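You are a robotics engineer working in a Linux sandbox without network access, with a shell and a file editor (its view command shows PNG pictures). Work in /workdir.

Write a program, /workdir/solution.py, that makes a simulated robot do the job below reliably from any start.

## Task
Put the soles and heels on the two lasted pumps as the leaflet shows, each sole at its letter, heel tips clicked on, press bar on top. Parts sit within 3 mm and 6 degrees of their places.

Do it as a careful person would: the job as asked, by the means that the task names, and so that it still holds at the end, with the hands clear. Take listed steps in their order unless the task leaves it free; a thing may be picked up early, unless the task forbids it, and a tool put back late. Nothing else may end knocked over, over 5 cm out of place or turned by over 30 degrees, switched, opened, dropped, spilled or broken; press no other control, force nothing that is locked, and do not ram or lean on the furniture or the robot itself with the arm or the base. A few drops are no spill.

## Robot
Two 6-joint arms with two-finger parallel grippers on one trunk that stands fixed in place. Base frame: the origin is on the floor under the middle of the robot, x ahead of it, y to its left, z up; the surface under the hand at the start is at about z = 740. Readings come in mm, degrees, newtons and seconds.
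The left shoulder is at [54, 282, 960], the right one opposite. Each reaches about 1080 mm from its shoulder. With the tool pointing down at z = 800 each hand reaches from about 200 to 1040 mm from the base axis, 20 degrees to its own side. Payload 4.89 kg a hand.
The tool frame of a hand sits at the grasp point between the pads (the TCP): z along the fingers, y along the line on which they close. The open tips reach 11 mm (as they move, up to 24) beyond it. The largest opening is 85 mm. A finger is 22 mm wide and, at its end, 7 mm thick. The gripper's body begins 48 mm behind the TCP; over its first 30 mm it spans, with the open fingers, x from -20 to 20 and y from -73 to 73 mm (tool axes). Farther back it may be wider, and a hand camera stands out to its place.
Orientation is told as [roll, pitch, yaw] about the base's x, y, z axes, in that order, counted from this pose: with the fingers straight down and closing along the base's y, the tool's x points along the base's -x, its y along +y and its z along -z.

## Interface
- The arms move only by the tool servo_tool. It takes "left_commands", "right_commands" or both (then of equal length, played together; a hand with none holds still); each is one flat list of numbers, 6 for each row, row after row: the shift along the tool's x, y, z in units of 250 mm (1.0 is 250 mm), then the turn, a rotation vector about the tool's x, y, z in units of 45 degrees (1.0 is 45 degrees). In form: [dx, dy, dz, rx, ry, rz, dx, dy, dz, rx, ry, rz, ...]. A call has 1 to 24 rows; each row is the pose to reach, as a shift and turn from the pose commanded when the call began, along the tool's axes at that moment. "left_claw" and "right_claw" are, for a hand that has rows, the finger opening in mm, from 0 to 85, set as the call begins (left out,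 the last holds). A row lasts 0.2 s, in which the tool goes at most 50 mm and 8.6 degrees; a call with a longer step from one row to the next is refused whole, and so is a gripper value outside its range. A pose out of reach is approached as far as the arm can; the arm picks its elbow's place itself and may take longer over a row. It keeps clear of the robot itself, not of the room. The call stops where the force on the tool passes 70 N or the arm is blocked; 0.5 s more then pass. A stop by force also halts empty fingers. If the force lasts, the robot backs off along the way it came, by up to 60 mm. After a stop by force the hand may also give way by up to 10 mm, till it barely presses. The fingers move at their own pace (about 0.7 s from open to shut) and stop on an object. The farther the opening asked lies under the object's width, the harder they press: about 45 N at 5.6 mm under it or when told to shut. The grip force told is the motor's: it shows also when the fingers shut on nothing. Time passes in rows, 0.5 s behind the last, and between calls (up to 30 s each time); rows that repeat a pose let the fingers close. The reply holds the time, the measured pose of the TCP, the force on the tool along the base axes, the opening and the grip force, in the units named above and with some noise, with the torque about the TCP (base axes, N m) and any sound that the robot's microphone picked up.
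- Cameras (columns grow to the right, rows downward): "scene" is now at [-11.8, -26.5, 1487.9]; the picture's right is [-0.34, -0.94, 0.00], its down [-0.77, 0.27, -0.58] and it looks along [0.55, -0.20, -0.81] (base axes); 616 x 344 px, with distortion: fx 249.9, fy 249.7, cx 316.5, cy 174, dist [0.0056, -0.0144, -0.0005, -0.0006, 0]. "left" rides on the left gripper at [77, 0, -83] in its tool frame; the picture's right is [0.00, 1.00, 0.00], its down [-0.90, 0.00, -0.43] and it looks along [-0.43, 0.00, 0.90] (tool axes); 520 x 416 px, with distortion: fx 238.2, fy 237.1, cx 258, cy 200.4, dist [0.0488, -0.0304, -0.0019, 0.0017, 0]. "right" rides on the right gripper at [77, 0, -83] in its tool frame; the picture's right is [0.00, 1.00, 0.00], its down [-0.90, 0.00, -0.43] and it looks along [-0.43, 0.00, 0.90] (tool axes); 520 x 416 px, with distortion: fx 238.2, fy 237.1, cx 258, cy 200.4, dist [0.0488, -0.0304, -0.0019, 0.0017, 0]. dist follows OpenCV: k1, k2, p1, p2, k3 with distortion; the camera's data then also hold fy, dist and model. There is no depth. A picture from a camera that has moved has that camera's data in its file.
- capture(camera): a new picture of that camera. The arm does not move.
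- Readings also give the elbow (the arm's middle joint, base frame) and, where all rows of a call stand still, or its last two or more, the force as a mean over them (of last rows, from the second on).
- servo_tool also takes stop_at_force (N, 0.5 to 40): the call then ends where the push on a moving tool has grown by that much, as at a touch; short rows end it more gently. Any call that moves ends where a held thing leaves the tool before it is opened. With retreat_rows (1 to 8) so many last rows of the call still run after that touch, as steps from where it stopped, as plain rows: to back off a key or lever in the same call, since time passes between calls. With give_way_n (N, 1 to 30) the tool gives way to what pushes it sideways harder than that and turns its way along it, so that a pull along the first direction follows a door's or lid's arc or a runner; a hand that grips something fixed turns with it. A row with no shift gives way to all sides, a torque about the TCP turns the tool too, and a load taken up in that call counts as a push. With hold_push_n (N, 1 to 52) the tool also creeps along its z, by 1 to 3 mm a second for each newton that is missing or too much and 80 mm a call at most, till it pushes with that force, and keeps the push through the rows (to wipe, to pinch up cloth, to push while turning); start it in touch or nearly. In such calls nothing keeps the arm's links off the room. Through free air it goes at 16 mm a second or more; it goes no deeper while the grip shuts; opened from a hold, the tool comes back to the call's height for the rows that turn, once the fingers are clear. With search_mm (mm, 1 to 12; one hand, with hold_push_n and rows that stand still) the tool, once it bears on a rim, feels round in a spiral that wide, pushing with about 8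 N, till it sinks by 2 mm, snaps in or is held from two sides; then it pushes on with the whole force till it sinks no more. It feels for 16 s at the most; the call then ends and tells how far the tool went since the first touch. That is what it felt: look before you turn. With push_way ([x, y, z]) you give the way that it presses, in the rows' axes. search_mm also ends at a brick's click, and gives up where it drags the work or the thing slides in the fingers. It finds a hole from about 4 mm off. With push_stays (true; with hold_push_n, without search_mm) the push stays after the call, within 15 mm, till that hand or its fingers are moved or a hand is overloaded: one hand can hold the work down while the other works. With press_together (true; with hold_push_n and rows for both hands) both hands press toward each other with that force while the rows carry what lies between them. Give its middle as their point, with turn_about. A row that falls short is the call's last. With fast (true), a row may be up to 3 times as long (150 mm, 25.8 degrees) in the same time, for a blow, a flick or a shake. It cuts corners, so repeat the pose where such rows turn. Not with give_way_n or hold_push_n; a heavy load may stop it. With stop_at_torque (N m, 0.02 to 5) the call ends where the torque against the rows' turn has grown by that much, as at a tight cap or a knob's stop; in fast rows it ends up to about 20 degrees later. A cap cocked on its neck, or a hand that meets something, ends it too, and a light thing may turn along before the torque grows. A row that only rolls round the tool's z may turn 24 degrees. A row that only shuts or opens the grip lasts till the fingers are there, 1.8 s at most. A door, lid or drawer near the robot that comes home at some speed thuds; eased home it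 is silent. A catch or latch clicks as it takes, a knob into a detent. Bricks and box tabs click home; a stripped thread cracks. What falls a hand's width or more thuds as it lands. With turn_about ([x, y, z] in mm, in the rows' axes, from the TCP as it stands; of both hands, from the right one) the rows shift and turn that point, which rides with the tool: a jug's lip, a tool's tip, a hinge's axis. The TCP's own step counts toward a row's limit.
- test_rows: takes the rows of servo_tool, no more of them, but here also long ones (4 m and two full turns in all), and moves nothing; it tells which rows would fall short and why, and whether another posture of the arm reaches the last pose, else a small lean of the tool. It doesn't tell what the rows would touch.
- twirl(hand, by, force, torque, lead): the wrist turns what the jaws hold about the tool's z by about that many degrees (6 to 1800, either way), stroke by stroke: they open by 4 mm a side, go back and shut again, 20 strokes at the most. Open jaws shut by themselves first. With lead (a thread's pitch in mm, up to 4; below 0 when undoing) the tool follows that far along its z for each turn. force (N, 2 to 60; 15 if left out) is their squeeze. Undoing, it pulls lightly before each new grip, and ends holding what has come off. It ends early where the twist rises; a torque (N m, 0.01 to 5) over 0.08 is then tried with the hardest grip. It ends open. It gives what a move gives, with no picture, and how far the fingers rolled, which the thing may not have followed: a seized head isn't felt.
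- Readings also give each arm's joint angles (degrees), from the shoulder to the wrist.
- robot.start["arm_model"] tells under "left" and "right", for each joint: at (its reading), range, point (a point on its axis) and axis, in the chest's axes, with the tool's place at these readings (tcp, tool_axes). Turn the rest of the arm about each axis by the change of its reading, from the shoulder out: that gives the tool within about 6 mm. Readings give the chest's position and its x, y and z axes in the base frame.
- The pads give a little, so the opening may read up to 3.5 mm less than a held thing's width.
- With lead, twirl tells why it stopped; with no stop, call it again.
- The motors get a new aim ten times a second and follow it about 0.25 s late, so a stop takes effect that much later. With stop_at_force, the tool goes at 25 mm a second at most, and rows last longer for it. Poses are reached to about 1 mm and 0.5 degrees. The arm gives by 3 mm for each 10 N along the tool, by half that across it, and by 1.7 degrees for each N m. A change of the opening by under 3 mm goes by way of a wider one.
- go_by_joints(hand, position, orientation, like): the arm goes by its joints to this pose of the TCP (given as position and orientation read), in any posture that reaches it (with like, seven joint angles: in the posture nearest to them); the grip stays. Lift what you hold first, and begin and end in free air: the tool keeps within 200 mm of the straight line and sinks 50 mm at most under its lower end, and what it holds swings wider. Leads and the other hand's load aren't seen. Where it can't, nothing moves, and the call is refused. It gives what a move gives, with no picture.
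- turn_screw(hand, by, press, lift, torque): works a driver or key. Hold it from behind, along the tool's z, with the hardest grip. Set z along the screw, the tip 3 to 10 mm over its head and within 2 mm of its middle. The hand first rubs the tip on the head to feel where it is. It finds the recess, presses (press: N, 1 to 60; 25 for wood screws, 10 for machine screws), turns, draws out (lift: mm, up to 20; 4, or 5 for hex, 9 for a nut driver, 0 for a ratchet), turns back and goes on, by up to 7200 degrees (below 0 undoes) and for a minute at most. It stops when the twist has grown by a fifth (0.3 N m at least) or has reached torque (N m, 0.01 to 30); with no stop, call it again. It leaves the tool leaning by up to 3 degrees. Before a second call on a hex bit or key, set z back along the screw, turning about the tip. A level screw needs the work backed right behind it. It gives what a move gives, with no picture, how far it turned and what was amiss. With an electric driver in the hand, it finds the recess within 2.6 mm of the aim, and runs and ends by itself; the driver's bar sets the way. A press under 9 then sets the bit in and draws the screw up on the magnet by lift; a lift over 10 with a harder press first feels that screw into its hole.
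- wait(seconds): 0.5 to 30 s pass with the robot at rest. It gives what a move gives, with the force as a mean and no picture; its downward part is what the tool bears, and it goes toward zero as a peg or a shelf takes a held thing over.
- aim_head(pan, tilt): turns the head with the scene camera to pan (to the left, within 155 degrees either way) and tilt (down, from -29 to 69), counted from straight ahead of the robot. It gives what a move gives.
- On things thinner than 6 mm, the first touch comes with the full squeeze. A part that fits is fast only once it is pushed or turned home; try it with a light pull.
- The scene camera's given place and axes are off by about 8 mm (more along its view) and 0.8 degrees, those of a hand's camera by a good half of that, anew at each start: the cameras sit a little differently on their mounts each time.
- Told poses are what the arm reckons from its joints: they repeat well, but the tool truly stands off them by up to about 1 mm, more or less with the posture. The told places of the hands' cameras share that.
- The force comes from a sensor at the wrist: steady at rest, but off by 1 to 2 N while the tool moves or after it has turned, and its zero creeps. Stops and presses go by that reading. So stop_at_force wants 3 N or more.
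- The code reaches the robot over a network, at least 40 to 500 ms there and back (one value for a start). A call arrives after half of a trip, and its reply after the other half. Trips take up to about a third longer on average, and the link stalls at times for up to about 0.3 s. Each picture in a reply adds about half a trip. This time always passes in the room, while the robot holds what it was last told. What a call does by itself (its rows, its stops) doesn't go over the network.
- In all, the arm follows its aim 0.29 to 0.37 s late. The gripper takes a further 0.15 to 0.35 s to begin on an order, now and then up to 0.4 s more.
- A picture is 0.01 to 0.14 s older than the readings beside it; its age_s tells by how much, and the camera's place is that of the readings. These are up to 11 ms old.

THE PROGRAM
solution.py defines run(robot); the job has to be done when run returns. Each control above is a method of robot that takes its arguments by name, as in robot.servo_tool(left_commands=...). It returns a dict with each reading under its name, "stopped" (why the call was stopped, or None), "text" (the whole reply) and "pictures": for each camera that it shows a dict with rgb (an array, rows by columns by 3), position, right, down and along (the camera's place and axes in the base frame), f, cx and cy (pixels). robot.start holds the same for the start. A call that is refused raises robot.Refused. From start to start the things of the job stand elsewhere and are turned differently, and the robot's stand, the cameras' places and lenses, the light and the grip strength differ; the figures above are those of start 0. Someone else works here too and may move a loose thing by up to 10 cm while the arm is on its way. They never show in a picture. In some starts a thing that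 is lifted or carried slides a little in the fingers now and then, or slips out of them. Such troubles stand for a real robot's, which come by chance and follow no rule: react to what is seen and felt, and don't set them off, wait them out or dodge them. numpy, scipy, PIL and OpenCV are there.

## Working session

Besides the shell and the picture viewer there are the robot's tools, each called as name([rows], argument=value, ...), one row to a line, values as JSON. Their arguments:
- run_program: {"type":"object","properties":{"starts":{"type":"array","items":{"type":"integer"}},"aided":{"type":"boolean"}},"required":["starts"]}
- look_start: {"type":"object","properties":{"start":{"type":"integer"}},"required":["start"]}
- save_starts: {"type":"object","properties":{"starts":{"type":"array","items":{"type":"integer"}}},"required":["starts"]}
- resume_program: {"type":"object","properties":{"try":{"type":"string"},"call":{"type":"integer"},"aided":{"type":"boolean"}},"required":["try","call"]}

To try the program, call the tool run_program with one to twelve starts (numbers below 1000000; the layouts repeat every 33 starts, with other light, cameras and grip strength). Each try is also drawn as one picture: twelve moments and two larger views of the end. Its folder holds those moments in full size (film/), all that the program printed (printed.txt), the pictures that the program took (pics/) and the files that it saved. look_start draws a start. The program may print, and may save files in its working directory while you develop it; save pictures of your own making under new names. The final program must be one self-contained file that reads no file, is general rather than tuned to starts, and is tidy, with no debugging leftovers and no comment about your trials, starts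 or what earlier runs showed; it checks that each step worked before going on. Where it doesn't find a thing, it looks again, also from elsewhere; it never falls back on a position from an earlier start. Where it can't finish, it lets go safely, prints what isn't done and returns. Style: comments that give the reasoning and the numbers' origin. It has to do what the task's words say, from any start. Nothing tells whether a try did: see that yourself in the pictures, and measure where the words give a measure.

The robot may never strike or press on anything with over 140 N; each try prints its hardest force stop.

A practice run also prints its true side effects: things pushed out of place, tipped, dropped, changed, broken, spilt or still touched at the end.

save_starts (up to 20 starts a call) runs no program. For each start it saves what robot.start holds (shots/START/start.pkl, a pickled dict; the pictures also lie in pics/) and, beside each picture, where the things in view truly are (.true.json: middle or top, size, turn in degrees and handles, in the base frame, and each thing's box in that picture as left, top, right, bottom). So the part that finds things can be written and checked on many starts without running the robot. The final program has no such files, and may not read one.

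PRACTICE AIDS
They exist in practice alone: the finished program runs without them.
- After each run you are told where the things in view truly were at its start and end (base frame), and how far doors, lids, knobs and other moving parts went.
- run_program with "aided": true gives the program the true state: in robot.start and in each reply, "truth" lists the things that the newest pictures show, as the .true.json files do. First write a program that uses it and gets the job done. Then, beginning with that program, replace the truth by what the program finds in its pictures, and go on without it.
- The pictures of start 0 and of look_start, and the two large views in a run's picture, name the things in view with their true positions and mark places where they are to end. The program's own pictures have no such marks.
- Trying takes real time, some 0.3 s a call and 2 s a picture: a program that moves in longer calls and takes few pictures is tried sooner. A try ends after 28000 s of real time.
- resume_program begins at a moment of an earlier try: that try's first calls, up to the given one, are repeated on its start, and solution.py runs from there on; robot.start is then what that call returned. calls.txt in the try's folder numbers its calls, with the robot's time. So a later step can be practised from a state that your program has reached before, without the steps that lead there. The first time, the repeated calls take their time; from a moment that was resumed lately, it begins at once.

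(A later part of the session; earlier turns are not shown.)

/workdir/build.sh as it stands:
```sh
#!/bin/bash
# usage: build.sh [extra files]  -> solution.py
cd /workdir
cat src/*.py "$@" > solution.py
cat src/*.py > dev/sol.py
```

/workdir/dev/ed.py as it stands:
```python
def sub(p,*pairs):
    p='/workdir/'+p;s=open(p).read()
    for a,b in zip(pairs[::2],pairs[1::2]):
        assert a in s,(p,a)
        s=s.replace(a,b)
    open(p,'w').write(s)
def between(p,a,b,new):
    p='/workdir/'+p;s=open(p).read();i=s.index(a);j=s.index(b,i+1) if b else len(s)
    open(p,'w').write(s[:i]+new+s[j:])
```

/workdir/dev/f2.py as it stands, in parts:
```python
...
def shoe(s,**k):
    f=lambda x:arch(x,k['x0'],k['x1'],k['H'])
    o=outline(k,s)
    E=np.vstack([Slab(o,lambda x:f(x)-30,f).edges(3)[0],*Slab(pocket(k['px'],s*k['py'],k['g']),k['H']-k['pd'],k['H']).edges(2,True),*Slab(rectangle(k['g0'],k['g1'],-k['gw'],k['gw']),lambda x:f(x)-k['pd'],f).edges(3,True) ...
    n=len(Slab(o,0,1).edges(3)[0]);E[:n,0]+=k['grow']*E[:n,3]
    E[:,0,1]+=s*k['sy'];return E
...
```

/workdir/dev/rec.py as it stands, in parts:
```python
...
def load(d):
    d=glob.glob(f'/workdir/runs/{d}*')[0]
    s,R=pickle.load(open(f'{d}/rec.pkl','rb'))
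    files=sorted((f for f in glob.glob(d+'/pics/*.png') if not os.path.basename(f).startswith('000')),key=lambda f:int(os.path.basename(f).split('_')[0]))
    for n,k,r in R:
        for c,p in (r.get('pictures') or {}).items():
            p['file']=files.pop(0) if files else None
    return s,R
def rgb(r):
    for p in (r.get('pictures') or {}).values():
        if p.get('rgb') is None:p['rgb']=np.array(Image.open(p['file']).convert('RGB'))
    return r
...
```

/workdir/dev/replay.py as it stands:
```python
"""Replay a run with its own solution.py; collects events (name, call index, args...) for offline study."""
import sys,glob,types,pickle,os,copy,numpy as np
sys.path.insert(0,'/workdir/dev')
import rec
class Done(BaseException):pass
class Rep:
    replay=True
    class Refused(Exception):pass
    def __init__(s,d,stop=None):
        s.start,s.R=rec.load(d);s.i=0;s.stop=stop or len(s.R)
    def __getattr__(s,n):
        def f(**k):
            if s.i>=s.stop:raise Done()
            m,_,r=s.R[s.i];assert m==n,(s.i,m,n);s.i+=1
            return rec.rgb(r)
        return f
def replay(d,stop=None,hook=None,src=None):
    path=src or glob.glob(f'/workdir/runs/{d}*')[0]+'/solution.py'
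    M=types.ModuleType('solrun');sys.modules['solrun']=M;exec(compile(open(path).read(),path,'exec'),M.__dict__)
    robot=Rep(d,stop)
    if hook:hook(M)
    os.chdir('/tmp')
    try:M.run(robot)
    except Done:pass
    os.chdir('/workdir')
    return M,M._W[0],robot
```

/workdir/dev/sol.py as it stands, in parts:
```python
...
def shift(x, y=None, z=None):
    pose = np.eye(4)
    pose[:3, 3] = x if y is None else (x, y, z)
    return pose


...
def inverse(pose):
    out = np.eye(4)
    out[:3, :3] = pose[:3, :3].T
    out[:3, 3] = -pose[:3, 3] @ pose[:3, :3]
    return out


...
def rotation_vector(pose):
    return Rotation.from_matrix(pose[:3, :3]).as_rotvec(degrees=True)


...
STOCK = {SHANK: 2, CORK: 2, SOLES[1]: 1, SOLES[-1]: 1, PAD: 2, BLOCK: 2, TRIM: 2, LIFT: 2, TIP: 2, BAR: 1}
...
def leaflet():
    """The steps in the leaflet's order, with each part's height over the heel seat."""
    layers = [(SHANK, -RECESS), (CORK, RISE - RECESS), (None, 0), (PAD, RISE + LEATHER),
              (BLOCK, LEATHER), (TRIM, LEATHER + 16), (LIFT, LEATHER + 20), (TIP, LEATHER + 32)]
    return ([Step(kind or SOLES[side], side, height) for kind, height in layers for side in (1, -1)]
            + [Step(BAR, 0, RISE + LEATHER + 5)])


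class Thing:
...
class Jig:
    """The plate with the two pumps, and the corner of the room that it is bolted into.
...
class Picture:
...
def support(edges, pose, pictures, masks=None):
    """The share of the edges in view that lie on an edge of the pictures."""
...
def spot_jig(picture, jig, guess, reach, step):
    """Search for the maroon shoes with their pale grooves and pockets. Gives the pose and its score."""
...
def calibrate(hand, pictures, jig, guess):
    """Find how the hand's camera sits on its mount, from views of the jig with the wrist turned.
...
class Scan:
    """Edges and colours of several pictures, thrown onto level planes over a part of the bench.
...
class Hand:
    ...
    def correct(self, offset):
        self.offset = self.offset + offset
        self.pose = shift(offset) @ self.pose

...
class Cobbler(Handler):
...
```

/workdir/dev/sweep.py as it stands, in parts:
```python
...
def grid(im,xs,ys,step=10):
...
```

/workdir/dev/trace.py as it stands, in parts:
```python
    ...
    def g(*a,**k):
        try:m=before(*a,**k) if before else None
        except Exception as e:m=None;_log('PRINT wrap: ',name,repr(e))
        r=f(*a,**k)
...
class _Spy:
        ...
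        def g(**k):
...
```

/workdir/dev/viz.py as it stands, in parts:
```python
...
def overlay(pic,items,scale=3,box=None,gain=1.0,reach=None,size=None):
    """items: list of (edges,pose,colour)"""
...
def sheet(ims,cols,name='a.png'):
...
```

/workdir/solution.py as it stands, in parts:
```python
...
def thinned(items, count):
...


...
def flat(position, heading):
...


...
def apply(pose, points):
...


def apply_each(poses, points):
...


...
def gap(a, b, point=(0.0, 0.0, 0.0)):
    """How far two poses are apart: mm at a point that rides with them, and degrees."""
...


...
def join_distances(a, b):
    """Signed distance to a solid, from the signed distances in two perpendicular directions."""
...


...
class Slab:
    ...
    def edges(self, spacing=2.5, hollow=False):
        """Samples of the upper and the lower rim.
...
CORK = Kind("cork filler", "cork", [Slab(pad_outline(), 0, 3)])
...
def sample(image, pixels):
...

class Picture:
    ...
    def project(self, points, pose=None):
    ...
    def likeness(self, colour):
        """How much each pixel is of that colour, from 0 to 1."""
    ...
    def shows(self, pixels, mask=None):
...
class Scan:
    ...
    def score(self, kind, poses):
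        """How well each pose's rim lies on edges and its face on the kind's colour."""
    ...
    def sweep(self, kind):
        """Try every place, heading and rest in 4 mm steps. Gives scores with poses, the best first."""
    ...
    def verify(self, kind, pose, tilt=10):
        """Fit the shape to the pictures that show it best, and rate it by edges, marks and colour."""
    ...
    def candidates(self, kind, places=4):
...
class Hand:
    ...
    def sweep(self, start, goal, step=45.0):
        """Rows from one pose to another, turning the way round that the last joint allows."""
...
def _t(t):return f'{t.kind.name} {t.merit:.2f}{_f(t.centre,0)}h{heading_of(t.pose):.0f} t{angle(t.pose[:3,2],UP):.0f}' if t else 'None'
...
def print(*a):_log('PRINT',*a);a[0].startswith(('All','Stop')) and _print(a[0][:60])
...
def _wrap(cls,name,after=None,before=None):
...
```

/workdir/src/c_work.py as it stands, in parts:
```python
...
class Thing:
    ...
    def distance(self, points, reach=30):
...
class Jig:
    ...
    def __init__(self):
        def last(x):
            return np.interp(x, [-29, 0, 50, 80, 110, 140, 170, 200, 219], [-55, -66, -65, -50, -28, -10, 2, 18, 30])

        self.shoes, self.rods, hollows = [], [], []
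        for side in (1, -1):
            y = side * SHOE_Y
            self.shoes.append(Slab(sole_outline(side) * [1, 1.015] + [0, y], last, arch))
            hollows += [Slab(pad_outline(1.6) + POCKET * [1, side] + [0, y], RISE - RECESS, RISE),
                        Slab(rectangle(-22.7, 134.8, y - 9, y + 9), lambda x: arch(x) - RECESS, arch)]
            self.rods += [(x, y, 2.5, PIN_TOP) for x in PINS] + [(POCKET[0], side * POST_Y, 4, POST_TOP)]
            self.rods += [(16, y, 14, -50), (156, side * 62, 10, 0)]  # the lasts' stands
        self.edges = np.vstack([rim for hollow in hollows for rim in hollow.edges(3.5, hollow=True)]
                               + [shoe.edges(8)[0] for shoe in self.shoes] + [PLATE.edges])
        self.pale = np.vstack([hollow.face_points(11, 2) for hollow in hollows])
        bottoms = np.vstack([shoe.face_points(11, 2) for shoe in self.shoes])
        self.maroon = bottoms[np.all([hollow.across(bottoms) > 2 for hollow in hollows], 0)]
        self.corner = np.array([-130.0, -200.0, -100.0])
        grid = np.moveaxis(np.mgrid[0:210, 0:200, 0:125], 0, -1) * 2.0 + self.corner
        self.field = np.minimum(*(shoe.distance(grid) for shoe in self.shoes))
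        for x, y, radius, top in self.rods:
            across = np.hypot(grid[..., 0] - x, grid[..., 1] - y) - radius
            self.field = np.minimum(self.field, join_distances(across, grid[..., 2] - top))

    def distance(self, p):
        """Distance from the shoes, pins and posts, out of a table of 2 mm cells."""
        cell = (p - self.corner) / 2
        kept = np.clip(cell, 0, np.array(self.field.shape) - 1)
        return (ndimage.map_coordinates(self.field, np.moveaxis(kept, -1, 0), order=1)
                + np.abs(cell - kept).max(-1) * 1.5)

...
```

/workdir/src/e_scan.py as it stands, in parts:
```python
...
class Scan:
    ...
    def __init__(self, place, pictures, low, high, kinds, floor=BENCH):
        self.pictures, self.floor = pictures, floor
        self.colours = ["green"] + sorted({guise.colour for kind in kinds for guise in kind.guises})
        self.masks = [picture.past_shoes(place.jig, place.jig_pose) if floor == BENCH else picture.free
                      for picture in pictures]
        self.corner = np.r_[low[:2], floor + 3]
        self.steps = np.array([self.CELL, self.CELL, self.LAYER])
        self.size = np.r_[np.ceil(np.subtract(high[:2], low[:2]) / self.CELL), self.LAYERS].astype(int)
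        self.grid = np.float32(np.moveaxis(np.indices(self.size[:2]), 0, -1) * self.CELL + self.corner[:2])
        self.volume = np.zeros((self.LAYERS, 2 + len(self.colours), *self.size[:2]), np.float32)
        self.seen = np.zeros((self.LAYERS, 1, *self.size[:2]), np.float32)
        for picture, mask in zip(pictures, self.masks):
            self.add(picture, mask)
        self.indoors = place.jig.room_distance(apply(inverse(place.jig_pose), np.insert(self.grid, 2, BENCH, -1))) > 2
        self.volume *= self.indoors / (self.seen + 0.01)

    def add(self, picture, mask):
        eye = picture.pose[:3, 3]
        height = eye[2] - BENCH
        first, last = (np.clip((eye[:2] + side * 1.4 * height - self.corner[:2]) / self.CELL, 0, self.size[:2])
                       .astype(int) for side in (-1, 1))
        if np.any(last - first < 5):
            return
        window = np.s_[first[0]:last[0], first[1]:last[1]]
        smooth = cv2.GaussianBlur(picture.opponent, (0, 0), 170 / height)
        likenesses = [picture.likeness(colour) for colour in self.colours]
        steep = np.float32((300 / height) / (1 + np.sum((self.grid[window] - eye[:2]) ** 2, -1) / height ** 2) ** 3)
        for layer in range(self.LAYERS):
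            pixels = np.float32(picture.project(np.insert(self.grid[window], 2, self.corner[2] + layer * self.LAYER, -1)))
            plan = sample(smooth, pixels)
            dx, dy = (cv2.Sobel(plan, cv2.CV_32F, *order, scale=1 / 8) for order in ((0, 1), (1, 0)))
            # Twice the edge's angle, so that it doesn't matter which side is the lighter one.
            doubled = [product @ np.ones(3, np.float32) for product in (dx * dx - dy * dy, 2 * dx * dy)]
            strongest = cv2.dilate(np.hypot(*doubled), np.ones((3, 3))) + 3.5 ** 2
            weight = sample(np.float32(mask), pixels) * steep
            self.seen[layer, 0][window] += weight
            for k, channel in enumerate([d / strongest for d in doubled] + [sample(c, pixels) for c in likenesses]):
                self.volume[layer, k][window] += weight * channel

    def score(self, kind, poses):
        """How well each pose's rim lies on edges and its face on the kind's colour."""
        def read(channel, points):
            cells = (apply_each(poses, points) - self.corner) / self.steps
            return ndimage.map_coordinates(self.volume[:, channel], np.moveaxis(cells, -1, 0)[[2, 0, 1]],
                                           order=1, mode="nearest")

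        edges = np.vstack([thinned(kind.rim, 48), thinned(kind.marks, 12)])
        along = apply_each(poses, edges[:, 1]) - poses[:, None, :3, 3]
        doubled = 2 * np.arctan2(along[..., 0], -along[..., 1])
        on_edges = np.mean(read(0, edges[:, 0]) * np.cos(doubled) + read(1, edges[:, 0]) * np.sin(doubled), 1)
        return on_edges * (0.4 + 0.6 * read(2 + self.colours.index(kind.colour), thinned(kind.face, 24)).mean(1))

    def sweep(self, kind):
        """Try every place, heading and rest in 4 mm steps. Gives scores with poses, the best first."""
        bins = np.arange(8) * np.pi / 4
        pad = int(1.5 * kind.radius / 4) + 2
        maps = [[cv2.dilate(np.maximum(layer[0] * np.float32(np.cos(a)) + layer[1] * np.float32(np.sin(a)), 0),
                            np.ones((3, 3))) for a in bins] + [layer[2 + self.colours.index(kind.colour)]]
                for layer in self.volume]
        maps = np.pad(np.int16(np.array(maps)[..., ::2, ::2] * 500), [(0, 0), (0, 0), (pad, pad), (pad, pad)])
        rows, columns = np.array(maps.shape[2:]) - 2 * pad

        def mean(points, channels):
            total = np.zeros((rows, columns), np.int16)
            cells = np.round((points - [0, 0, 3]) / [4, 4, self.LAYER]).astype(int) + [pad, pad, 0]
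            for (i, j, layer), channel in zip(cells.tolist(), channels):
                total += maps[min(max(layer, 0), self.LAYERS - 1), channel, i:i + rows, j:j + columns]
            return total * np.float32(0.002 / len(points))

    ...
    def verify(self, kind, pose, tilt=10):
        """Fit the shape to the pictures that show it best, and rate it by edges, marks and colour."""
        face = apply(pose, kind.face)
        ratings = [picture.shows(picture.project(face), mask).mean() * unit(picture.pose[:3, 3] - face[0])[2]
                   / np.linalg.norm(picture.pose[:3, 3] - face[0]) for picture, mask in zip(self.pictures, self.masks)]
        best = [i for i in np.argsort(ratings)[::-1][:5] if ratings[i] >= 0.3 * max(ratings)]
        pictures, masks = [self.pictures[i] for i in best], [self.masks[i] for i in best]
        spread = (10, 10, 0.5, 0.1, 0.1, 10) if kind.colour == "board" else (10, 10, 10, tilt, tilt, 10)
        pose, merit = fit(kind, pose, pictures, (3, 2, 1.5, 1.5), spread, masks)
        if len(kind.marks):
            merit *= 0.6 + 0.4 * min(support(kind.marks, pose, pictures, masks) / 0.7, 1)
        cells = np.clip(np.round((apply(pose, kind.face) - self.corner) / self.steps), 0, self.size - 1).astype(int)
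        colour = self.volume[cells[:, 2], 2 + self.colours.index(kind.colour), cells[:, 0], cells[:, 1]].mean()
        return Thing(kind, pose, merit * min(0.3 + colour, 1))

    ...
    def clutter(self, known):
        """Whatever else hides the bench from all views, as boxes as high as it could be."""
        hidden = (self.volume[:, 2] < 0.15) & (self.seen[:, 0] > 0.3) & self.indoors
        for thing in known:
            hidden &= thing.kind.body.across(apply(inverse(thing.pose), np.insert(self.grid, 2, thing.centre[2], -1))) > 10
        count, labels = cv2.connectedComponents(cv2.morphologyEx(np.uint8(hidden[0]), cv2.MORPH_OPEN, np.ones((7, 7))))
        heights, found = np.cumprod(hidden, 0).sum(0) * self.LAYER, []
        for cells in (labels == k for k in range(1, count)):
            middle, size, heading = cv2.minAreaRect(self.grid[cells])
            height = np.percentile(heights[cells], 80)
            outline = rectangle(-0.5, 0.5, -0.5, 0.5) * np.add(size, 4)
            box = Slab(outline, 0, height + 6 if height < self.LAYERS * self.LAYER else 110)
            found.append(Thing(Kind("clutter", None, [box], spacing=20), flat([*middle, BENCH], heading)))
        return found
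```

```bash
cd /workdir; python3 - <<'E'
import sys;sys.path.insert(0,'dev')
from ed import *
between('src/c_work.py','        grid = np.moveaxis(np.mgrid[0:210','    def distance(self, p):\n        """Distance from the shoes','''        section = np.moveaxis(np.mgrid[0:1, 0:200, 0:125], 0, -1)[0] * 2.0 + self.corner
        self.field = np.array([np.float32(self.exact_distance(section + [2 * i, 0, 0])) for i in range(210)])

    def exact_distance(self, p):
        return np.min([shoe.distance(p) for shoe in self.shoes]
                      + [join_distances(np.hypot(p[..., 0] - x, p[..., 1] - y) - radius, p[..., 2] - top)
                         for x, y, radius, top in self.rods], 0)

''')
sub('src/e_scan.py',
'''        self.colours = ["green"] + sorted({guise.colour for kind in kinds for guise in kind.guises})
''','',
'''        self.volume = np.zeros((self.LAYERS, 2 + len(self.colours), *self.size[:2]), np.float32)
        self.seen = np.zeros((self.LAYERS, 1, *self.size[:2]), np.float32)
''','''        self.seen = np.zeros((self.LAYERS, *self.size[:2]), np.float32)
        self.edges = np.zeros((2, *self.seen.shape), np.float32)
        self.tints = {colour: np.zeros(self.seen.shape, np.float16)
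                      for colour in {"green"} | {guise.colour for kind in kinds for guise in kind.guises}}
''',
'''        self.volume *= self.indoors / (self.seen + 0.01)
''','''        share = self.indoors / (self.seen + 0.01)
        self.edges *= share
        for colour, tint in self.tints.items():
            self.tints[colour] = np.uint8(tint * share * 100 + 0.5)  # per cent, to save memory
''',
'''        likenesses = [picture.likeness(colour) for colour in self.colours]
''','''        likenesses = [picture.likeness(colour) for colour in self.tints]
''',
'''            pixels = np.float32(picture.project(np.insert(self.grid[window], 2, self.corner[2] + layer * self.LAYER, -1)))
''','''            plane = np.insert(self.grid[window], 2, self.corner[2] + layer * self.LAYER, -1)
            pixels = np.float32(picture.project(plane))
''',
'''            self.seen[layer, 0][window] += weight
            for k, channel in enumerate([d / strongest for d in doubled] + [sample(c, pixels) for c in likenesses]):
                self.volume[layer, k][window] += weight * channel
''','''            shares = [1] + [d / strongest for d in doubled] + [sample(likeness, pixels) for likeness in likenesses]
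            for total, share in zip([self.seen, *self.edges, *self.tints.values()], shares):
                total[layer][window] += weight * share

    def read(self, volume, points):
        cells = np.moveaxis((points - self.corner) / self.steps, -1, 0)[[2, 0, 1]]
        return ndimage.map_coordinates(volume, cells, float, order=1, mode="nearest")
''',
'''        def read(channel, points):
            cells = (apply_each(poses, points) - self.corner) / self.steps
            return ndimage.map_coordinates(self.volume[:, channel], np.moveaxis(cells, -1, 0)[[2, 0, 1]],
                                           order=1, mode="nearest")

''','',
'''        along = apply_each(poses, edges[:, 1]) - poses[:, None, :3, 3]
''','''        rim, face = apply_each(poses, edges[:, 0]), apply_each(poses, thinned(kind.face, 24))
        along = apply_each(poses, edges[:, 1]) - poses[:, None, :3, 3]
''',
'''        on_edges = np.mean(read(0, edges[:, 0]) * np.cos(doubled) + read(1, edges[:, 0]) * np.sin(doubled), 1)
        return on_edges * (0.4 + 0.6 * read(2 + self.colours.index(kind.colour), thinned(kind.face, 24)).mean(1))
''','''        on_edges = self.read(self.edges[0], rim) * np.cos(doubled) + self.read(self.edges[1], rim) * np.sin(doubled)
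        return on_edges.mean(1) * (0.4 + 0.006 * self.read(self.tints[kind.colour], face).mean(1))
''',
'''        maps = [[cv2.dilate(np.maximum(layer[0] * np.float32(np.cos(a)) + layer[1] * np.float32(np.sin(a)), 0),
                            np.ones((3, 3))) for a in bins] + [layer[2 + self.colours.index(kind.colour)]]
                for layer in self.volume]
        maps = np.pad(np.int16(np.array(maps)[..., ::2, ::2] * 500), [(0, 0), (0, 0), (pad, pad), (pad, pad)])
''','''        maps = [[np.int16(cv2.dilate(np.maximum(cos * np.cos(a) + sin * np.sin(a), 0), np.ones((3, 3)))[::2, ::2] * 500)
                 for a in bins] + [np.int16(tint[::2, ::2]) * 5]
                for cos, sin, tint in zip(*self.edges, self.tints[kind.colour])]
        maps = np.pad(maps, [(0, 0), (0, 0), (pad, pad), (pad, pad)])
''',
'''bins = np.arange(8) * np.pi / 4''','''bins = np.float32(np.arange(8) * np.pi / 4)''',
'''        cells = np.clip(np.round((apply(pose, kind.face) - self.corner) / self.steps), 0, self.size - 1).astype(int)
        colour = self.volume[cells[:, 2], 2 + self.colours.index(kind.colour), cells[:, 0], cells[:, 1]].mean()
''','''        colour = self.read(self.tints[kind.colour], apply(pose, kind.face)).mean() / 100
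''',
'''(self.volume[:, 2] < 0.15) & (self.seen[:, 0] > 0.3)''','''(self.tints["green"] < 15) & (self.seen > 0.3)''')
E
./build.sh dev/trace.py; OMP_NUM_THREADS=1 timeout 500 python3 dev/x9.py 021_start117 56 /workdir/solution.py; grep survey /tmp/log.txt | tr '|' '\n' > /tmp/a; grep -m1 survey runs/021_start117/log.txt | tr '|' '\n' > /tmp/b; diff <(sort /tmp/a) <(sort /tmp/b)
```

```text
import [133, 133, 87]
[261, 261, 209]
Jig.__init__ 1 peak (176, 134) time 1.5
Cobbler.viewpoint 26 peak (261, 261) time 1.0
Cobbler.route 29 peak (261, 261) time 0.3
Cobbler.find_jig 1 peak (198, 151) time 3.8
Scan.__init__ 2 peak (347, 214) time 5.0
Scan.candidates 13 peak (336, 336) time 12.3
Scan.clutter 1 peak (337, 336) time 0.4
Cobbler.best_grip 2 peak (261, 261) time 1.3
```

```bash
cd /workdir; cat dev/lg.sh; dev/lg.sh 021_start128 85 160 | cut -c1-200; grep -v play runs/021_start122/log.txt | sed -n '/filler on pump R/,$p' | head -24 | cut -c1-330
```

```text
#!/bin/bash
# lg.sh run from to : log lines by call number
awk -v a=$2 -v b=$3 '$1>=a && $1<=b' /workdir/runs/$1/log.txt | sed 's/stopped in row \([0-9]*\) ([a-z]* hand): the force on the tool changed*/r\1/; s/  */ /g' | cut -c1-${4:-170}
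85 play r 6 stop_at_f=5 off(-0.2 -0.1 1.6) F(-0.1 -1.1 2.4) w 0.0 
86 play r 4 hold_push=5 off(-0.1 0.0 -0.1) F(-0.8 -1.3 6.1) w 0.0 
87 play touch -0.48
89 play r 17 stop_at_f=6 off(-0.3 0.2 -0.3) F(-0.1 -0.6 0.7) w 0.0 
90 play r 6 stop_at_f=5 off(-0.5 0.2 0.5) F(-0.8 -0.1 1.6) w 0.0 
91 play r 4 hold_push=5 off(0.0 0.0 0.0) F(-0.4 -0.6 4.7) w 0.0 
92 play touch -1.49
92 gauge -1.01 true(-0.6 -0.3 0.7)y0 t0
92 STEP steel shank on pump R 40
97 close r steel shank 0.97(391 -264 751)h-137 t21 true(-0.0 -0.1 0.5)y-0 t21
97 pick r c4.8 tip(14.3 0.0 -1.6) z(0.17 0.00 -0.98) x(-1.0 0.0 -0.2) w14/30 drop 7.0 out(0 0 8)
98 play r 1 claw 30 off(0.0 -0.1 0.1) F(0.2 -1.6 -1.7) w 30.5 
101 play r 10 stop_at_f=6 off(0.0 -0.3 0.2) F(-0.1 0.4 0.1) w 30.5 
102 play r 6 stop_at_f=6 off(-0.1 -0.3 -0.2) F(0.4 0.0 0.2) w 30.5 
103 play r 1 claw 4 off(0.0 0.0 0.1) F(0.5 0.3 0.5) w 14.0 
105 sight 0.81/1 (-0.0 0.2 0.0)(-0.2 -0.6 -0.5) true(-0.2 0.4 0.8)y0 t21
108 sight 0.96/1 (-0.0 0.0 -0.0)(0.1 0.0 0.0) true(-0.9 -0.1 0.8)y-0 t0
110 sight 0.96/1 (-0.0 0.0 0.0)(0.1 0.1 0.0) true(-0.6 0.3 0.6)y-0 t0
112 play r 10 stop_at_f=6 off(0.3 -0.3 0.2) F(0.2 0.9 -1.0) w 14.0 part(0.3 -0.3 36.2)(0.1 0.2 0.1)
113 sight 0.91/1 (-0.0 0.0 0.1)(-0.1 -0.1 -0.0) true(-0.8 -0.1 0.5)y-0 t0
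114 play r 11 stop_at_f=8 off(0.0 -0.1 -0.5) F(0.2 -0.7 0.0) w 14.0 part(0.3 -0.4 9.5)(0.0 0.1 0.1)
115 play r 5 stop_at_f=5 STOP r5 off(0.1 0.2 3.2) F(0.3 0.5 0.8) w 14.0 part(0.4 -0.2 7.2)(0.0 0.1 0.1)
116 play r 1 claw 22 off(0.0 -0.1 0.0) F(-0.3 0.5 0.0) w 22.5 part(0.4 -0.3 7.2)(0.0 0.1 0.1)
122 inspect (-1.2 -0.1 15.5)(1.0 -3.3 0.4) 0.74 true(-0.5 -0.3 0.7)y0 t0
122 PRINT steel shank on pump R: it doesn't sit right, and has to come off again
126 close r steel shank 0.74(636 -226 864)h0 t5 true(1.3 -0.2 -14.1)y-0 t0
126 pick r c0.4 tip(-8.0 0.0 -3.5) z(0.00 0.00 -1.00) x(-1.0 0.0 0.0) w14/30 drop None out(0 0 8)
127 play r 1 claw 30 off(0.1 0.1 0.0) F(-0.3 0.5 -0.7) w 30.5 
130 play r 10 stop_at_f=6 off(0.3 -0.1 0.1) F(0.7 0.5 -0.6) w 30.5 
131 play r 6 stop_at_f=6 off(-0.3 0.0 0.4) F(-0.6 -0.2 0.7) w 30.5 
132 play r 1 claw 4 off(0.0 0.2 0.0) F(-0.7 -0.4 0.5) w 4.8 
133 play r 1 claw 30 off(0.0 0.0 0.0) F(-0.5 0.0 0.5) w 30.0 
134 PRINT steel shank on pump R: the fingers did not close on the steel shank as they should
139 close r steel shank 0.81(637 -226 853)h0 t3 true(0.1 0.1 -2.9)y-0 t0
139 pick r c3.4 tip(96.2 0.0 24.9) z(0.23 0.00 -0.97) x(-1.0 0.0 -0.2) w14/30 drop None out(0 0 8)
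140 play r 1 claw 30 off(-0.1 0.1 -0.3) F(-0.8 0.0 0.2) w 30.5 
143 play r 10 stop_at_f=6 off(0.2 0.5 0.0) F(0.6 0.4 0.0) w 30.5 
144 play r 6 stop_at_f=6 off(-0.0 -0.4 -0.5) F(0.1 0.2 0.4) w 30.5 
145 play r 1 claw 4 off(0.0 0.0 0.3) F(-0.2 0.8 0.3) w 4.5 
146 play r 1 claw 30 off(0.0 0.0 0.0) F(-0.2 0.3 0.2) w 30.5 
147 PRINT steel shank on pump R: the fingers did not close on the steel shank as they should
152 close l steel shank 0.93(637 -226 849)h0 t0 true(0.0 0.0 0.7)y-0 t0
158 close r steel shank 0.77(637 -226 849)h0 t0 true(0.4 -0.3 1.4)y-0 t0
158 RAKE
158 PRINT steel shank on pump R: the fingers can't get at the steel shank
257 STEP cork filler on pump R 57
286 survey jig plate 1.00(662 -170 744)h0 t0 | parts board 0.67(643 115 743)h-0 t0 | parts board 0.54(634 -445 743)h1 t0 | heel trim 0.98(600 289 735)h117 t0 | heel lift 0.98(602 283 749)h117 t1 | grip pad 0.94(772 119 755)h0 t1 | heel trim 0.94(593 -527 756)h1 t2 | heel lift 0.93(624 -609 744)h143 t5 | heel block 0.89(375 39 74
292  close r None 
299 around heel lift 0.97(602 284 746)h117 t1 | heel trim 0.87(601 197 755)h-0 t1 | cork filler 0.57(512 433 763)h82 t52
299 PRINT cork filler on pump R: the cork filler is not where it was seen
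305  close l None 
311 around 
311 PRINT cork filler on pump R: the cork filler is not where it was seen
337 survey jig plate 1.00(662 -170 744)h0 t0 | parts board 0.56(644 115 743)h-0 t0 | parts board 0.57(634 -445 743)h1 t0 | heel lift 0.96(624 -609 745)h142 t1 | heel lift 0.93(602 284 746)h117 t1 | grip pad 0.93(772 119 754)h-0 t2 | heel trim 0.93(601 197 757)h0 t1 | heel trim 0.92(593 -527 756)h0 t2 | heel block 0.88(375 39 747
344  close l None 
350 around 
350 PRINT cork filler on pump R: the cork filler is not where it was seen
375 survey jig plate 1.00(662 -170 744)h0 t0 | parts board 0.58(644 115 743)h-0 t0 | parts board 0.59(634 -445 743)h1 t0 | heel lift 0.96(602 284 745)h117 t1 | heel lift 0.94(624 -608 747)h142 t0 | heel tip 0.94(769 197 757)h0 t0 | grip pad 0.92(772 119 756)h-0 t1 | heel block 0.92(375 39 747)h-18 t0 | heel trim 0.91(601 197 756
387 around cork filler 0.50(753 -107 861)h-1 t33
393  close r None 
405 around 
405 PRINT cork filler on pump R: the cork filler is not where it was seen
433 survey jig plate 1.00(662 -170 744)h0 t0 | parts board 0.56(643 115 743)h-0 t0 | parts board 0.61(634 -445 743)h1 t0 | heel lift 0.93(624 -608 747)h142 t0 | grip pad 0.93(772 119 755)h-0 t1 | heel lift 0.92(602 284 746)h117 t0 | heel tip 0.92(769 197 758)h0 t1 | heel trim 0.92(601 197 757)h-0 t3 | heel block 0.92(376 39 748)
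445 around 
445 PRINT cork filler on pump R: no cork filler is to be seen
472 survey jig plate 1.00(662 -170 744)h0 t0 | parts board 0.55(644 115 743)h-0 t0 | parts board 0.63(634 -445 742)h1 t0 | grip pad 0.96(771 119 756)h0 t2 | heel lift 0.95(624 -608 746)h142 t0 | heel lift 0.94(602 284 746)h118 t1 | heel block 0.93(376 39 747)h-17 t0 | press bar 0.91(355 -145 745)h45 t1 | heel trim 0.91(601 197 7
479  close l None 
485 around heel lift 0.95(602 284 746)h118 t1
485 PRINT cork filler on pump R: the cork filler is not where it was seen
```

```bash
cd /workdir; cat > dev/y1.py <<'E'
import sys;sys.path.insert(0,'dev')
from replay import *
import cv2
S=[]
def hook(M):M._wrap(M.Scan,'__init__',lambda r,m,s,*a:S.append(s))
M,W,rb=replay('021_start122',53,hook,'/workdir/solution.py')
from viz import *
s=S[0];T=flat([693,119,754],0);ims=[]
for p,m in zip(s.pictures,s.masks):
    if p.shows(p.project(T[None,:3,3]),m).all():
        px=p.project(T[:3,3]+[0,0,3]).astype(int);c=p.rgb[px[1]-2:px[1]+3,px[0]-2:px[0]+3].mean((0,1));b=np.median(p.hand.greens,0);l=np.log((c+2)/b)
        print(c.round(),b,round(l[0]-l[1],2),round(l[2]-l[1],2),round(l[1],2),p.likeness('cork')[px[1],px[0]])
        ims.append(overlay(p,[(CORK.edges[:1],T,(0,255,0))],box=np.r_[px-70,px+70],size=(400,400)))
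sheet(ims,3)
print(s.score(M.CORK,T[None]),M._t(s.verify(M.CORK,T)),[M._t(t) for t in s.candidates(M.CORK)])
print([(round(a,2),b[:3,3].round().tolist()) for a,b in s.sweep(M.CORK) if gap(b,T)[0]<15][:3])
E
OMP_NUM_THREADS=1 timeout 500 python3 dev/y1.py; grep -m1 survey runs/021_start122/log.txt | tr '|' '\n'
```

```text
[247. 186. 122.] [121.5 142.5 121.5] 0.44 -0.26 0.28 0.21659535
[102.  69.  38.] [121.5 142.5 121.5] 0.55 -0.42 -0.7 0.23911507
[132.  95.  55.] [121.5 142.5 121.5] 0.49 -0.38 -0.39 0.104143985
[227. 168. 111.] [121.5 142.5 121.5] 0.46 -0.25 0.17 0.3782312
[254. 205. 131.] [121.5 142.5 121.5] 0.37 -0.28 0.37 0.15714864
[100.  64.  32.] [ 94.  104.5  87. ] 0.54 -0.48 -0.46 0.050796937
[0.08218623] cork filler 0.27(693 119 755)h-1 t5 ['cork filler 0.78(684 -448 755)h1 t1', 'cork filler 0.78(684 -448 755)h1 t1', 'cork filler 0.76(684 -448 755)h1 t0', 'cork filler 0.34(600 287 752)h-146 t9', 'cork filler 0.34(599 286 754)h28 t9', 'cork filler 0.33(604 278 753)h-143 t21', 'cork filler 0.32(520 442 751)h91 t11', 'cork filler 0.31(603 289 751)h92 t6', 'cork filler 0.31(605 286 748)h-52 t8', 'cork filler 0.31(519 442 752)h114 t15', 'cork filler 0.29(601 279 748)h-160 t9', 'cork filler 0.29(607 279 750)h51 t14', 'cork filler 0.28(517 434 754)h-87 t16', 'cork filler 0.26(605 279 749)h25 t23', 'cork filler 0.25(516 434 755)h-135 t18', 'cork filler 0.22(519 437 755)h66 t7']
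[]
52 survey jig plate 1.00(662 -170 744)h0 t0 
 parts board 0.64(643 115 743)h-0 t0 
 parts board 0.59(634 -445 743)h1 t0 
 heel lift 0.97(602 284 746)h117 t1 
 heel lift 0.96(624 -608 747)h141 t1 
 steel shank 0.95(459 222 752)h-81 t21 
 heel trim 0.94(601 197 757)h-0 t1 
 heel block 0.94(375 39 748)h-18 t1 
 grip pad 0.93(772 119 755)h-0 t1 
 heel tip 0.93(769 197 757)h0 t1 
 press bar 0.87(354 -145 744)h-135 t0 
 heel trim 0.86(593 -527 757)h1 t2 
 grip pad 0.85(762 -448 756)h0 t2 
 steel shank 0.83(750 -312 752)h3 t21 
 heel block 0.81(517 -577 753)h-136 t8 
 heel tip 0.81(761 -526 757)h0 t1 
 cork filler 0.78(684 -448 755)h1 t1 
 right outsole 0.74(421 -359 753)h179 t13 
 left outsole 0.72(610 86 773)h38 t2
```

View /workdir/dev/a.png

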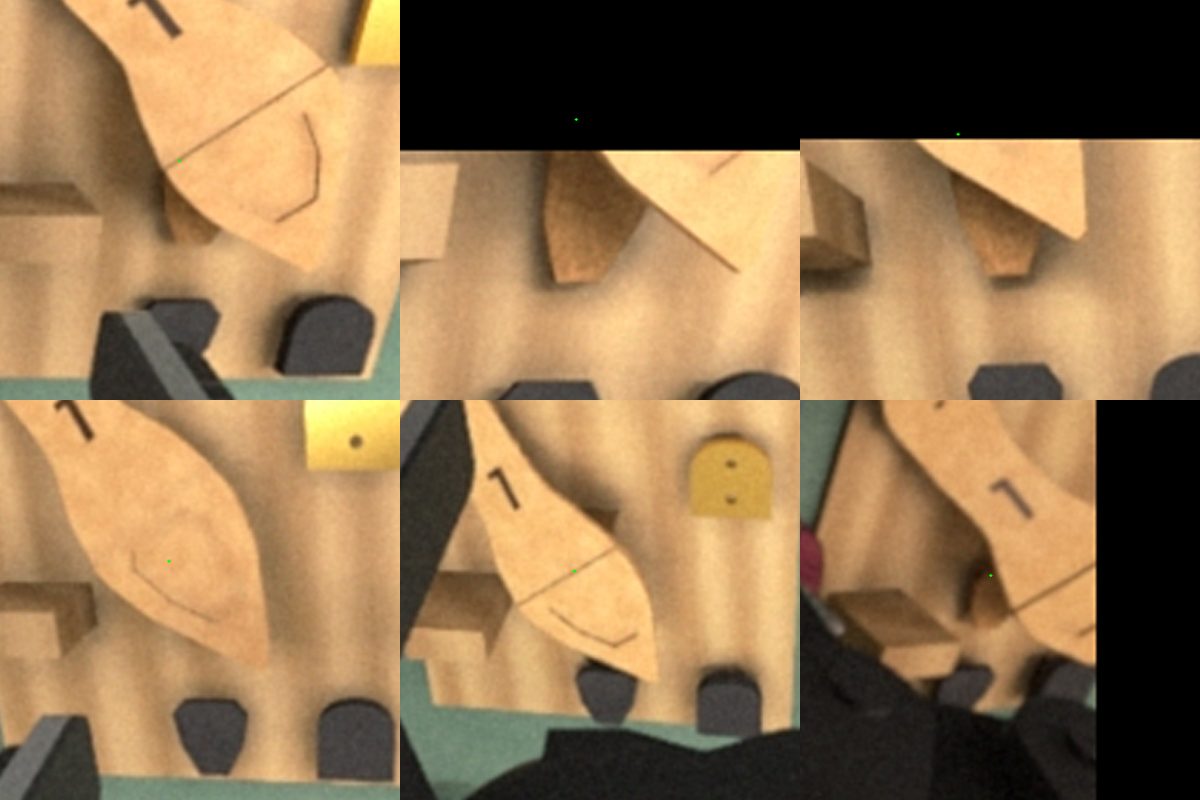

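```bash
cd /workdir; cat > dev/ds.py <<'E'
"""Run(d): pictures and logged looks of a recorded run, with the current sources"""
import sys,re,os,pickle,glob;sys.path.insert(0,'/workdir/dev')
import rec,sol
from viz import *
np.set_printoptions(precision=2,suppress=True,linewidth=170)
K={k.name:k for k in STOCK};_J=Jig();sol.Jig=lambda:_J
class Run:
    def __init__(s,d):
        s.d=d;s.start,s.R=rec.load(d);s.W=W=Cobbler(s);s.log=open(f'/workdir/runs/{d}/log.txt').read().split('\n')
        s.H={h.name:h for h in W.hands};fn=f'/workdir/runs/{d}/cal.pkl'
        n=int(next(l for l in s.log if ' jig ' in l).split()[0])
        if not os.path.exists(fn):
            W.jig_pose=spot_jig(Picture(s.start['pictures']['scene']),W.jig,shift(600,0,835),560,8)[0]
            for h in W.hands:
                pose,_=calibrate(h,[s.pic(i) for i in s.captures(0,n) if s.R[i][1]['camera']==h.name],W.jig,W.jig_pose)
                if h is W.right:W.jig_pose=pose
                h.correct(apply(W.jig_pose,W.jig.centre)-apply(pose,W.jig.centre))
            for i in s.captures(n,n+28):s.pic(i)
            pickle.dump((W.jig_pose,[(h.mount_error,h.offset,h.greens) for h in W.hands]),open(fn,'wb'))
        W.jig_pose,C=pickle.load(open(fn,'rb'))
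        for h,c in zip(W.hands,C):h.mount_error,h.offset,h.greens=c
    def captures(s,a,b):return [i for i in range(a,min(b,len(s.R))) if s.R[i][0]=='capture']
    def pic(s,i):
        h=s.H[s.R[i][1]['camera']];j=i
        while s.R[j][0]!='servo_tool':j-=1
        h.read(s.R[j][2]);p=dict(s.R[i][2]['pictures'][h.name]);p['rgb']=cv2.imread(p['file'])[...,::-1].copy()
        return Picture(p,h)
    def truth(s,i,name):return [t for t in s.R[i][2].get('truth') or [] if t['name']==name]
    def looks(s):
        """(call, 'close'|'inspect', kind, step, capture indices, line)"""
        steps={x.name:x for x in leaflet()};prev=0
        for l in s.log:
            w=l.split()
            if len(w)<2 or not w[0].isdigit():continue
            n=int(w[0])
            if w[1]=='STEP':st=steps[' '.join(w[2:-1])]
            if w[1]=='inspect':yield n,'inspect',st.kind,st,s.captures(prev,n),l
            if w[1]=='close' and w[3]!='None':yield n,'close',K[w[3]+' '+w[4]],st,s.captures(prev,n),l
            prev=n
def runs(*prefixes):
    for p in prefixes:
        for d in sorted(glob.glob(f'/workdir/runs/{p}*/log.txt')):yield Run(d.split('/')[-2])
def nums(l):return [[float(x) for x in g.split()] for g in re.findall(r'\(([-\d. ]+)\)',l)]
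E
cat > dev/y2.py <<'E'
from ds import *
r=Run('021_start128');ims=[]
for n,what,k,st,C,l in r.looks():
    if n in(122,126):
        P=[r.pic(i) for i in C];T=r.W.jig_pose@st.places[0];t=Thing(k,T)
        s=Scan(r.W,P,t.centre-k.radius-40,t.centre+k.radius+40,[k],t.low[2]-3)
        e=s.verify(k,T,1);F=s.candidates(k,2)
        for x in [e]+F[:4]:
            o=inverse(T)@x.pose;print(n,round(x.merit,2),o[:3,3],rotation_vector(o),round(support(k.edges,x.pose,P),2),round(support(k.marks,x.pose,P),2),round(s.read(s.tints['steel'],apply(x.pose,k.face)).mean()))
        print('nominal',support(k.edges,T,P))
        for p in P:ims.append(overlay(p,[(k.edges[::3],T,(0,255,0)),(k.edges[::3],F[0].pose,(0,0,255))],size=(600,450)))
sheet(ims,2)
E
OMP_NUM_THREADS=1 timeout 500 python3 dev/y2.py
```

```text
122 0.7 [-0.06 -0.28 -2.04] [-0.1  -0.38  0.19] 0.77 0.55 94
122 0.74 [-0.04 -0.03 12.62] [ 1.   -3.31  0.36] 0.78 0.58 90
122 0.61 [-23.99  -0.57  -0.8 ] [ 1.67 -1.58  0.82] 0.69 0.52 84
122 0.61 [-23.79  -0.54   1.24] [ 1.59 -1.64  0.81] 0.69 0.51 84
122 0.53 [14.07 -0.18 -1.15] [  0.78 -10.99   0.35] 0.67 0.29 91
nominal 0.7440880816206933
126 0.76 [-0.44 -0.26 -0.4 ] [-0.15  0.28  0.06] 0.75 0.76 95
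126 0.78 [-0.11 -0.13  9.36] [ 0.08 -5.71  0.1 ] 0.8 0.66 91
126 0.55 [-20.58  -0.55   0.45] [ 0.3  -7.8   0.68] 0.67 0.36 84
126 0.54 [10.28 -0.07  8.85] [172.26  -0.14  48.95] 0.7 0.31 89
126 0.48 [101.74   0.    39.46] [  44.96   -1.29 -174.28] 0.68 0.23 91
nominal 0.6957415427863846
```

View /workdir/dev/a.png

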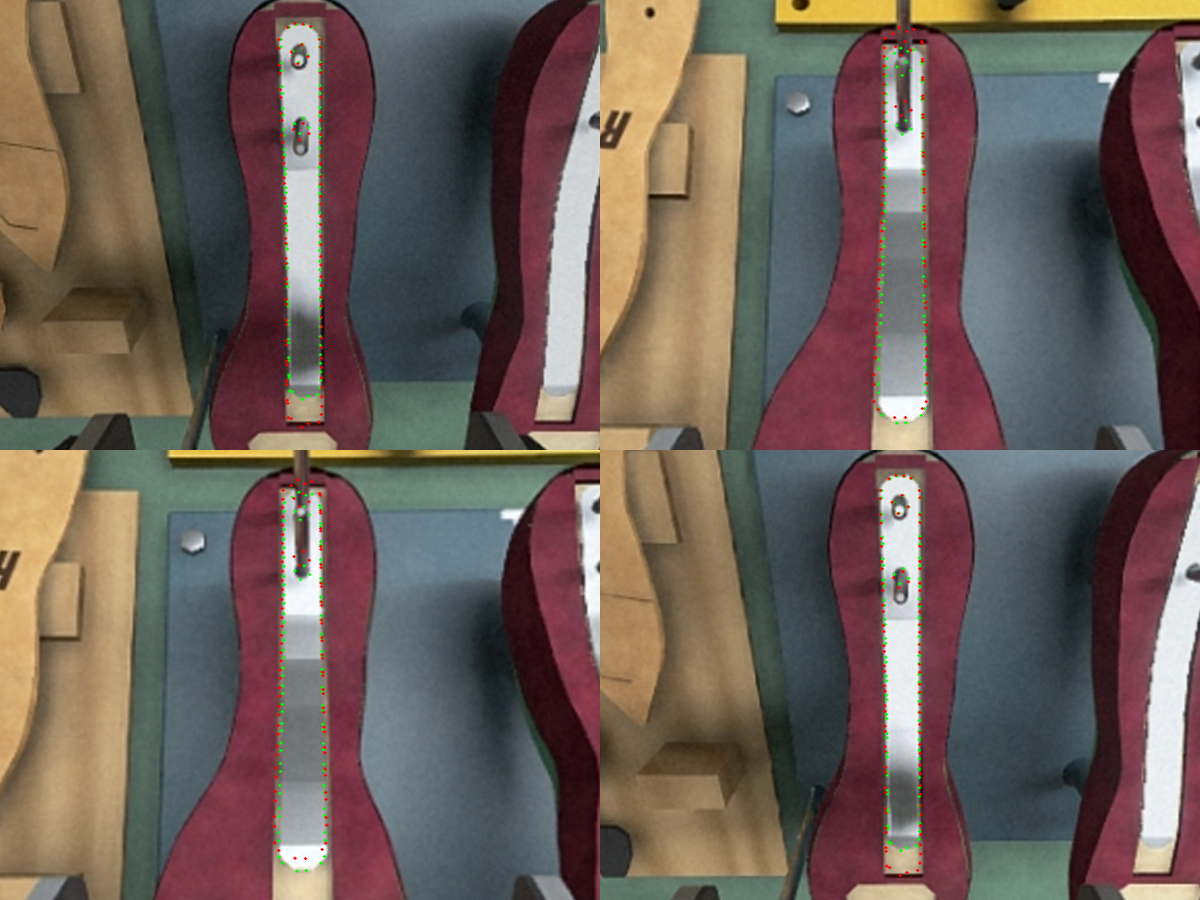

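```bash
cd /workdir; dev/lg.sh 021_start123 265 281 | grep -v "play . [0-9]* stop"; echo; dev/lg.sh 021_start125 135 147; dev/lg.sh 021_start125 280 320 | grep -v play; echo;  dev/lg.sh 021_start118 525 545 230| grep -v play; echo; dev/lg.sh 021_start124 690 782 | grep -v "stop_at"
```

```text
269 close r left outsole 0.88(410 -63 748)h157 t11 true(0.7 -0.1 -0.5)y-0 t11
269 pick r c1.8 tip(61.8 1.2 9.5) z(0.25 0.00 -0.97) x(-1.0 0.0 -0.3) w44/60 drop 0.0 out(0 0 8)
270 play r 1 claw 60 off(0.0 0.1 0.0) F(-0.1 0.3 -0.8) w 60.5 
275 play r 1 claw 34 off(-0.1 0.2 0.1) F(-0.2 -0.5 2.2) w 43.2 
280 PRINT left outsole on pump L: the left outsole is not to be made out in the fingers
280 LAY_DOWN
280 spot (454.1 -200.6 746.1)(-11.5 6.6 119.6)

138 close r cork filler 0.82(720 91 754)h-11 t2 true(0.3 0.3 0.5)y-0 t0
138 pick r c6.0 tip(0.0 0.0 -0.3) z(0.00 0.00 -1.00) x(-0.0 -1.0 0.0) w46/62 drop 3.0 out(0 0 8)
139 play r 1 claw 62 off(0.0 0.0 0.1) F(-2.0 3.0 -7.5) w 62.4 
142 play r 10 stop_at_f=6 off(-0.0 0.3 -1.1) F(-0.4 0.6 0.2) w 62.4 
143 play r 5 stop_at_f=6 off(-0.1 0.5 0.4) F(0.6 0.1 0.5) w 62.4 
144 play r 1 claw 36 off(0.1 -0.4 -0.1) F(1.3 0.1 -0.1) w 36.4 
145 play r 1 claw 62 off(0.0 0.0 0.0) F(0.4 0.0 -0.2) w 62.4 
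146 PRINT cork filler on pump L: the fingers did not close on the cork filler as they should
283 close r left outsole 0.94(404 -171 748)h-92 t11 true(0.1 -0.3 0.4)y0 t11
283 pick r c1.8 tip(61.8 1.2 9.5) z(0.25 0.00 -0.97) x(-1.0 0.0 -0.3) w44/60 drop 0.0 out(0 0 8)
294 PRINT left outsole on pump L: the left outsole is not to be made out in the fingers
294 LAY_DOWN
294 spot (390.4 -203.5 746.1)(9.6 8.1 -99.7)
304 close r left outsole 0.87(378 -301 748)h-104 t11 true(0.2 -0.2 0.3)y-0 t11
304 pick r c1.8 tip(61.8 1.2 9.5) z(0.25 0.00 -0.97) x(-1.0 0.0 -0.3) w44/60 drop 0.0 out(0 0 8)
312 sight 0.71/1 (0.2 4.6 0.9)(1.8 0.7 -3.5) SLID true(0.8 -0.5 0.2)y0 t11
315 sight 0.95/1 (0.5 0.2 -0.9)(-0.1 -0.2 -0.3) true(0.5 0.2 1.1)y1 t1
317 sight 0.96/1 (0.2 -0.0 -0.4)(-0.1 -0.1 -0.0) true(-0.3 0.7 1.2)y-0 t1
320 sight 0.96/1 (0.0 0.0 -0.0)(0.1 -0.0 -0.0) true(-0.4 0.8 1.7)y0 t1

530 close l None 
536 around heel trim 0.83(688 155 756)h-10 t1
536 PRINT heel trim on pump L: the heel trim is not where it was seen
541 close r heel trim 0.90(687 155 757)h-10 t1 true(-0.2 -0.4 -0.6)y0 t0
541 pick r c0.6 tip(8.0 0.0 -0.4) z(0.00 0.00 -1.00) x(-1.0 0.0 0.0) w45/61 drop 1.0 out(0 0 8)

693 inspect (-0.2 0.3 0.1)(0.1 -0.1 0.2) 0.85 
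693 STEP press bar 75
697 close r press bar 0.87(389 -191 745)h100 t0 true(0.3 -0.1 0.6)y0 t0
697 pick r c0.0 tip(0.0 0.0 1.5) z(0.00 0.00 -1.00) x(-1.0 0.0 0.0) w24/40 drop 0.0 out(0 0 8)
698 play r 1 claw 40 off(0.0 0.1 -0.1) F(1.1 -0.9 0.6) w 40.1 
703 play r 1 claw 14 off(0.1 0.0 0.1) F(1.1 -0.3 0.1) w 24.1 
704 PRINT press bar: the press bar slipped out
705 play r 1 claw 14 STOP stopped in row 1 (right hand): the held thing left the tool; off(0.0 0.0 -0.1) F(0.6 -0.3 -0.6) w 13.9 
713 around press bar 0.89(391 -191 745)h-80 t0
717 close r press bar 0.91(390 -190 745)h-80 t0 true(0.6 0.4 0.9)y-180 t0
717 pick r c0.0 tip(0.0 0.0 1.5) z(0.00 0.00 -1.00) x(1.0 0.0 0.0) w24/40 drop 0.0 out(0 0 8)
718 play r 1 claw 40 off(0.1 0.0 0.0) F(1.7 -4.5 2.7) w 40.1 
723 play r 1 claw 14 off(0.1 -0.1 0.1) F(1.6 -1.0 0.1) w 24.1 
724 PRINT press bar: the press bar slipped out
725 play r 1 claw 14 STOP stopped in row 1 (right hand): the held thing left the tool; off(0.0 0.1 -0.1) F(0.5 0.3 -1.1) w 13.9 
733 around press bar 0.89(392 -190 745)h-80 t0
737 close r press bar 0.91(392 -190 745)h-80 t0 true(0.1 0.2 1.0)y-180 t0
737 pick r c1.6 tip(-8.3 0.0 5.3) z(-0.34 0.00 -0.94) x(-0.9 0.0 0.3) w24/40 drop 0.0 out(0 0 8)
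738 play r 1 claw 40 off(0.1 0.0 0.2) F(2.1 -3.7 4.3) w 40.5 
743 play r 1 claw 14 off(-0.1 0.0 -0.1) F(-0.7 -1.3 0.8) w 24.1 
744 PRINT press bar: the press bar slipped out
745 play r 1 claw 14 STOP stopped in row 1 (right hand): the held thing left the tool; off(0.0 0.0 -0.3) F(-0.2 0.2 0.5) w 13.6 
753 around press bar 0.93(394 -190 745)h100 t0
757 close r press bar 0.87(395 -190 745)h100 t0 true(0.5 -0.2 0.7)y-0 t0
757 pick r c1.6 tip(8.3 0.0 5.3) z(0.34 0.00 -0.94) x(0.9 0.0 0.3) w24/40 drop 0.0 out(0 0 8)
758 play r 1 claw 40 off(-0.1 0.0 0.0) F(-2.8 5.0 -4.0) w 40.5 
763 play r 1 claw 14 off(0.1 0.0 0.0) F(-0.1 0.3 0.8) w 24.1 
765 sight 0.92/1 (0.0 -0.1 -0.4)(0.6 0.3 -0.4) true(-0.2 0.3 0.7)y-0 t0
768 sight 0.91/1 (0.1 -0.1 0.1)(-0.3 0.2 0.1) true(0.3 0.2 0.3)y0 t0
770 sight 0.92/1 (0.0 0.0 0.2)(0.1 0.2 -0.0) true(0.1 -0.2 0.1)y0 t1
773 sight 0.93/1 (0.1 0.1 0.1)(0.1 0.1 -0.0) true(0.1 -0.6 0.5)y-0 t1
776 play r 1 claw 32 off(0.0 -0.1 0.1) F(0.4 0.6 0.0) w 32.6 part(0.4 0.1 0.8)(-0.1 0.0 0.2)
782 inspect (-0.0 0.2 -1.0)(-0.0 0.1 0.3) 0.81 true(-0.2 0.3 1.0)y-0 t0
782 PRINT All parts are on.
```

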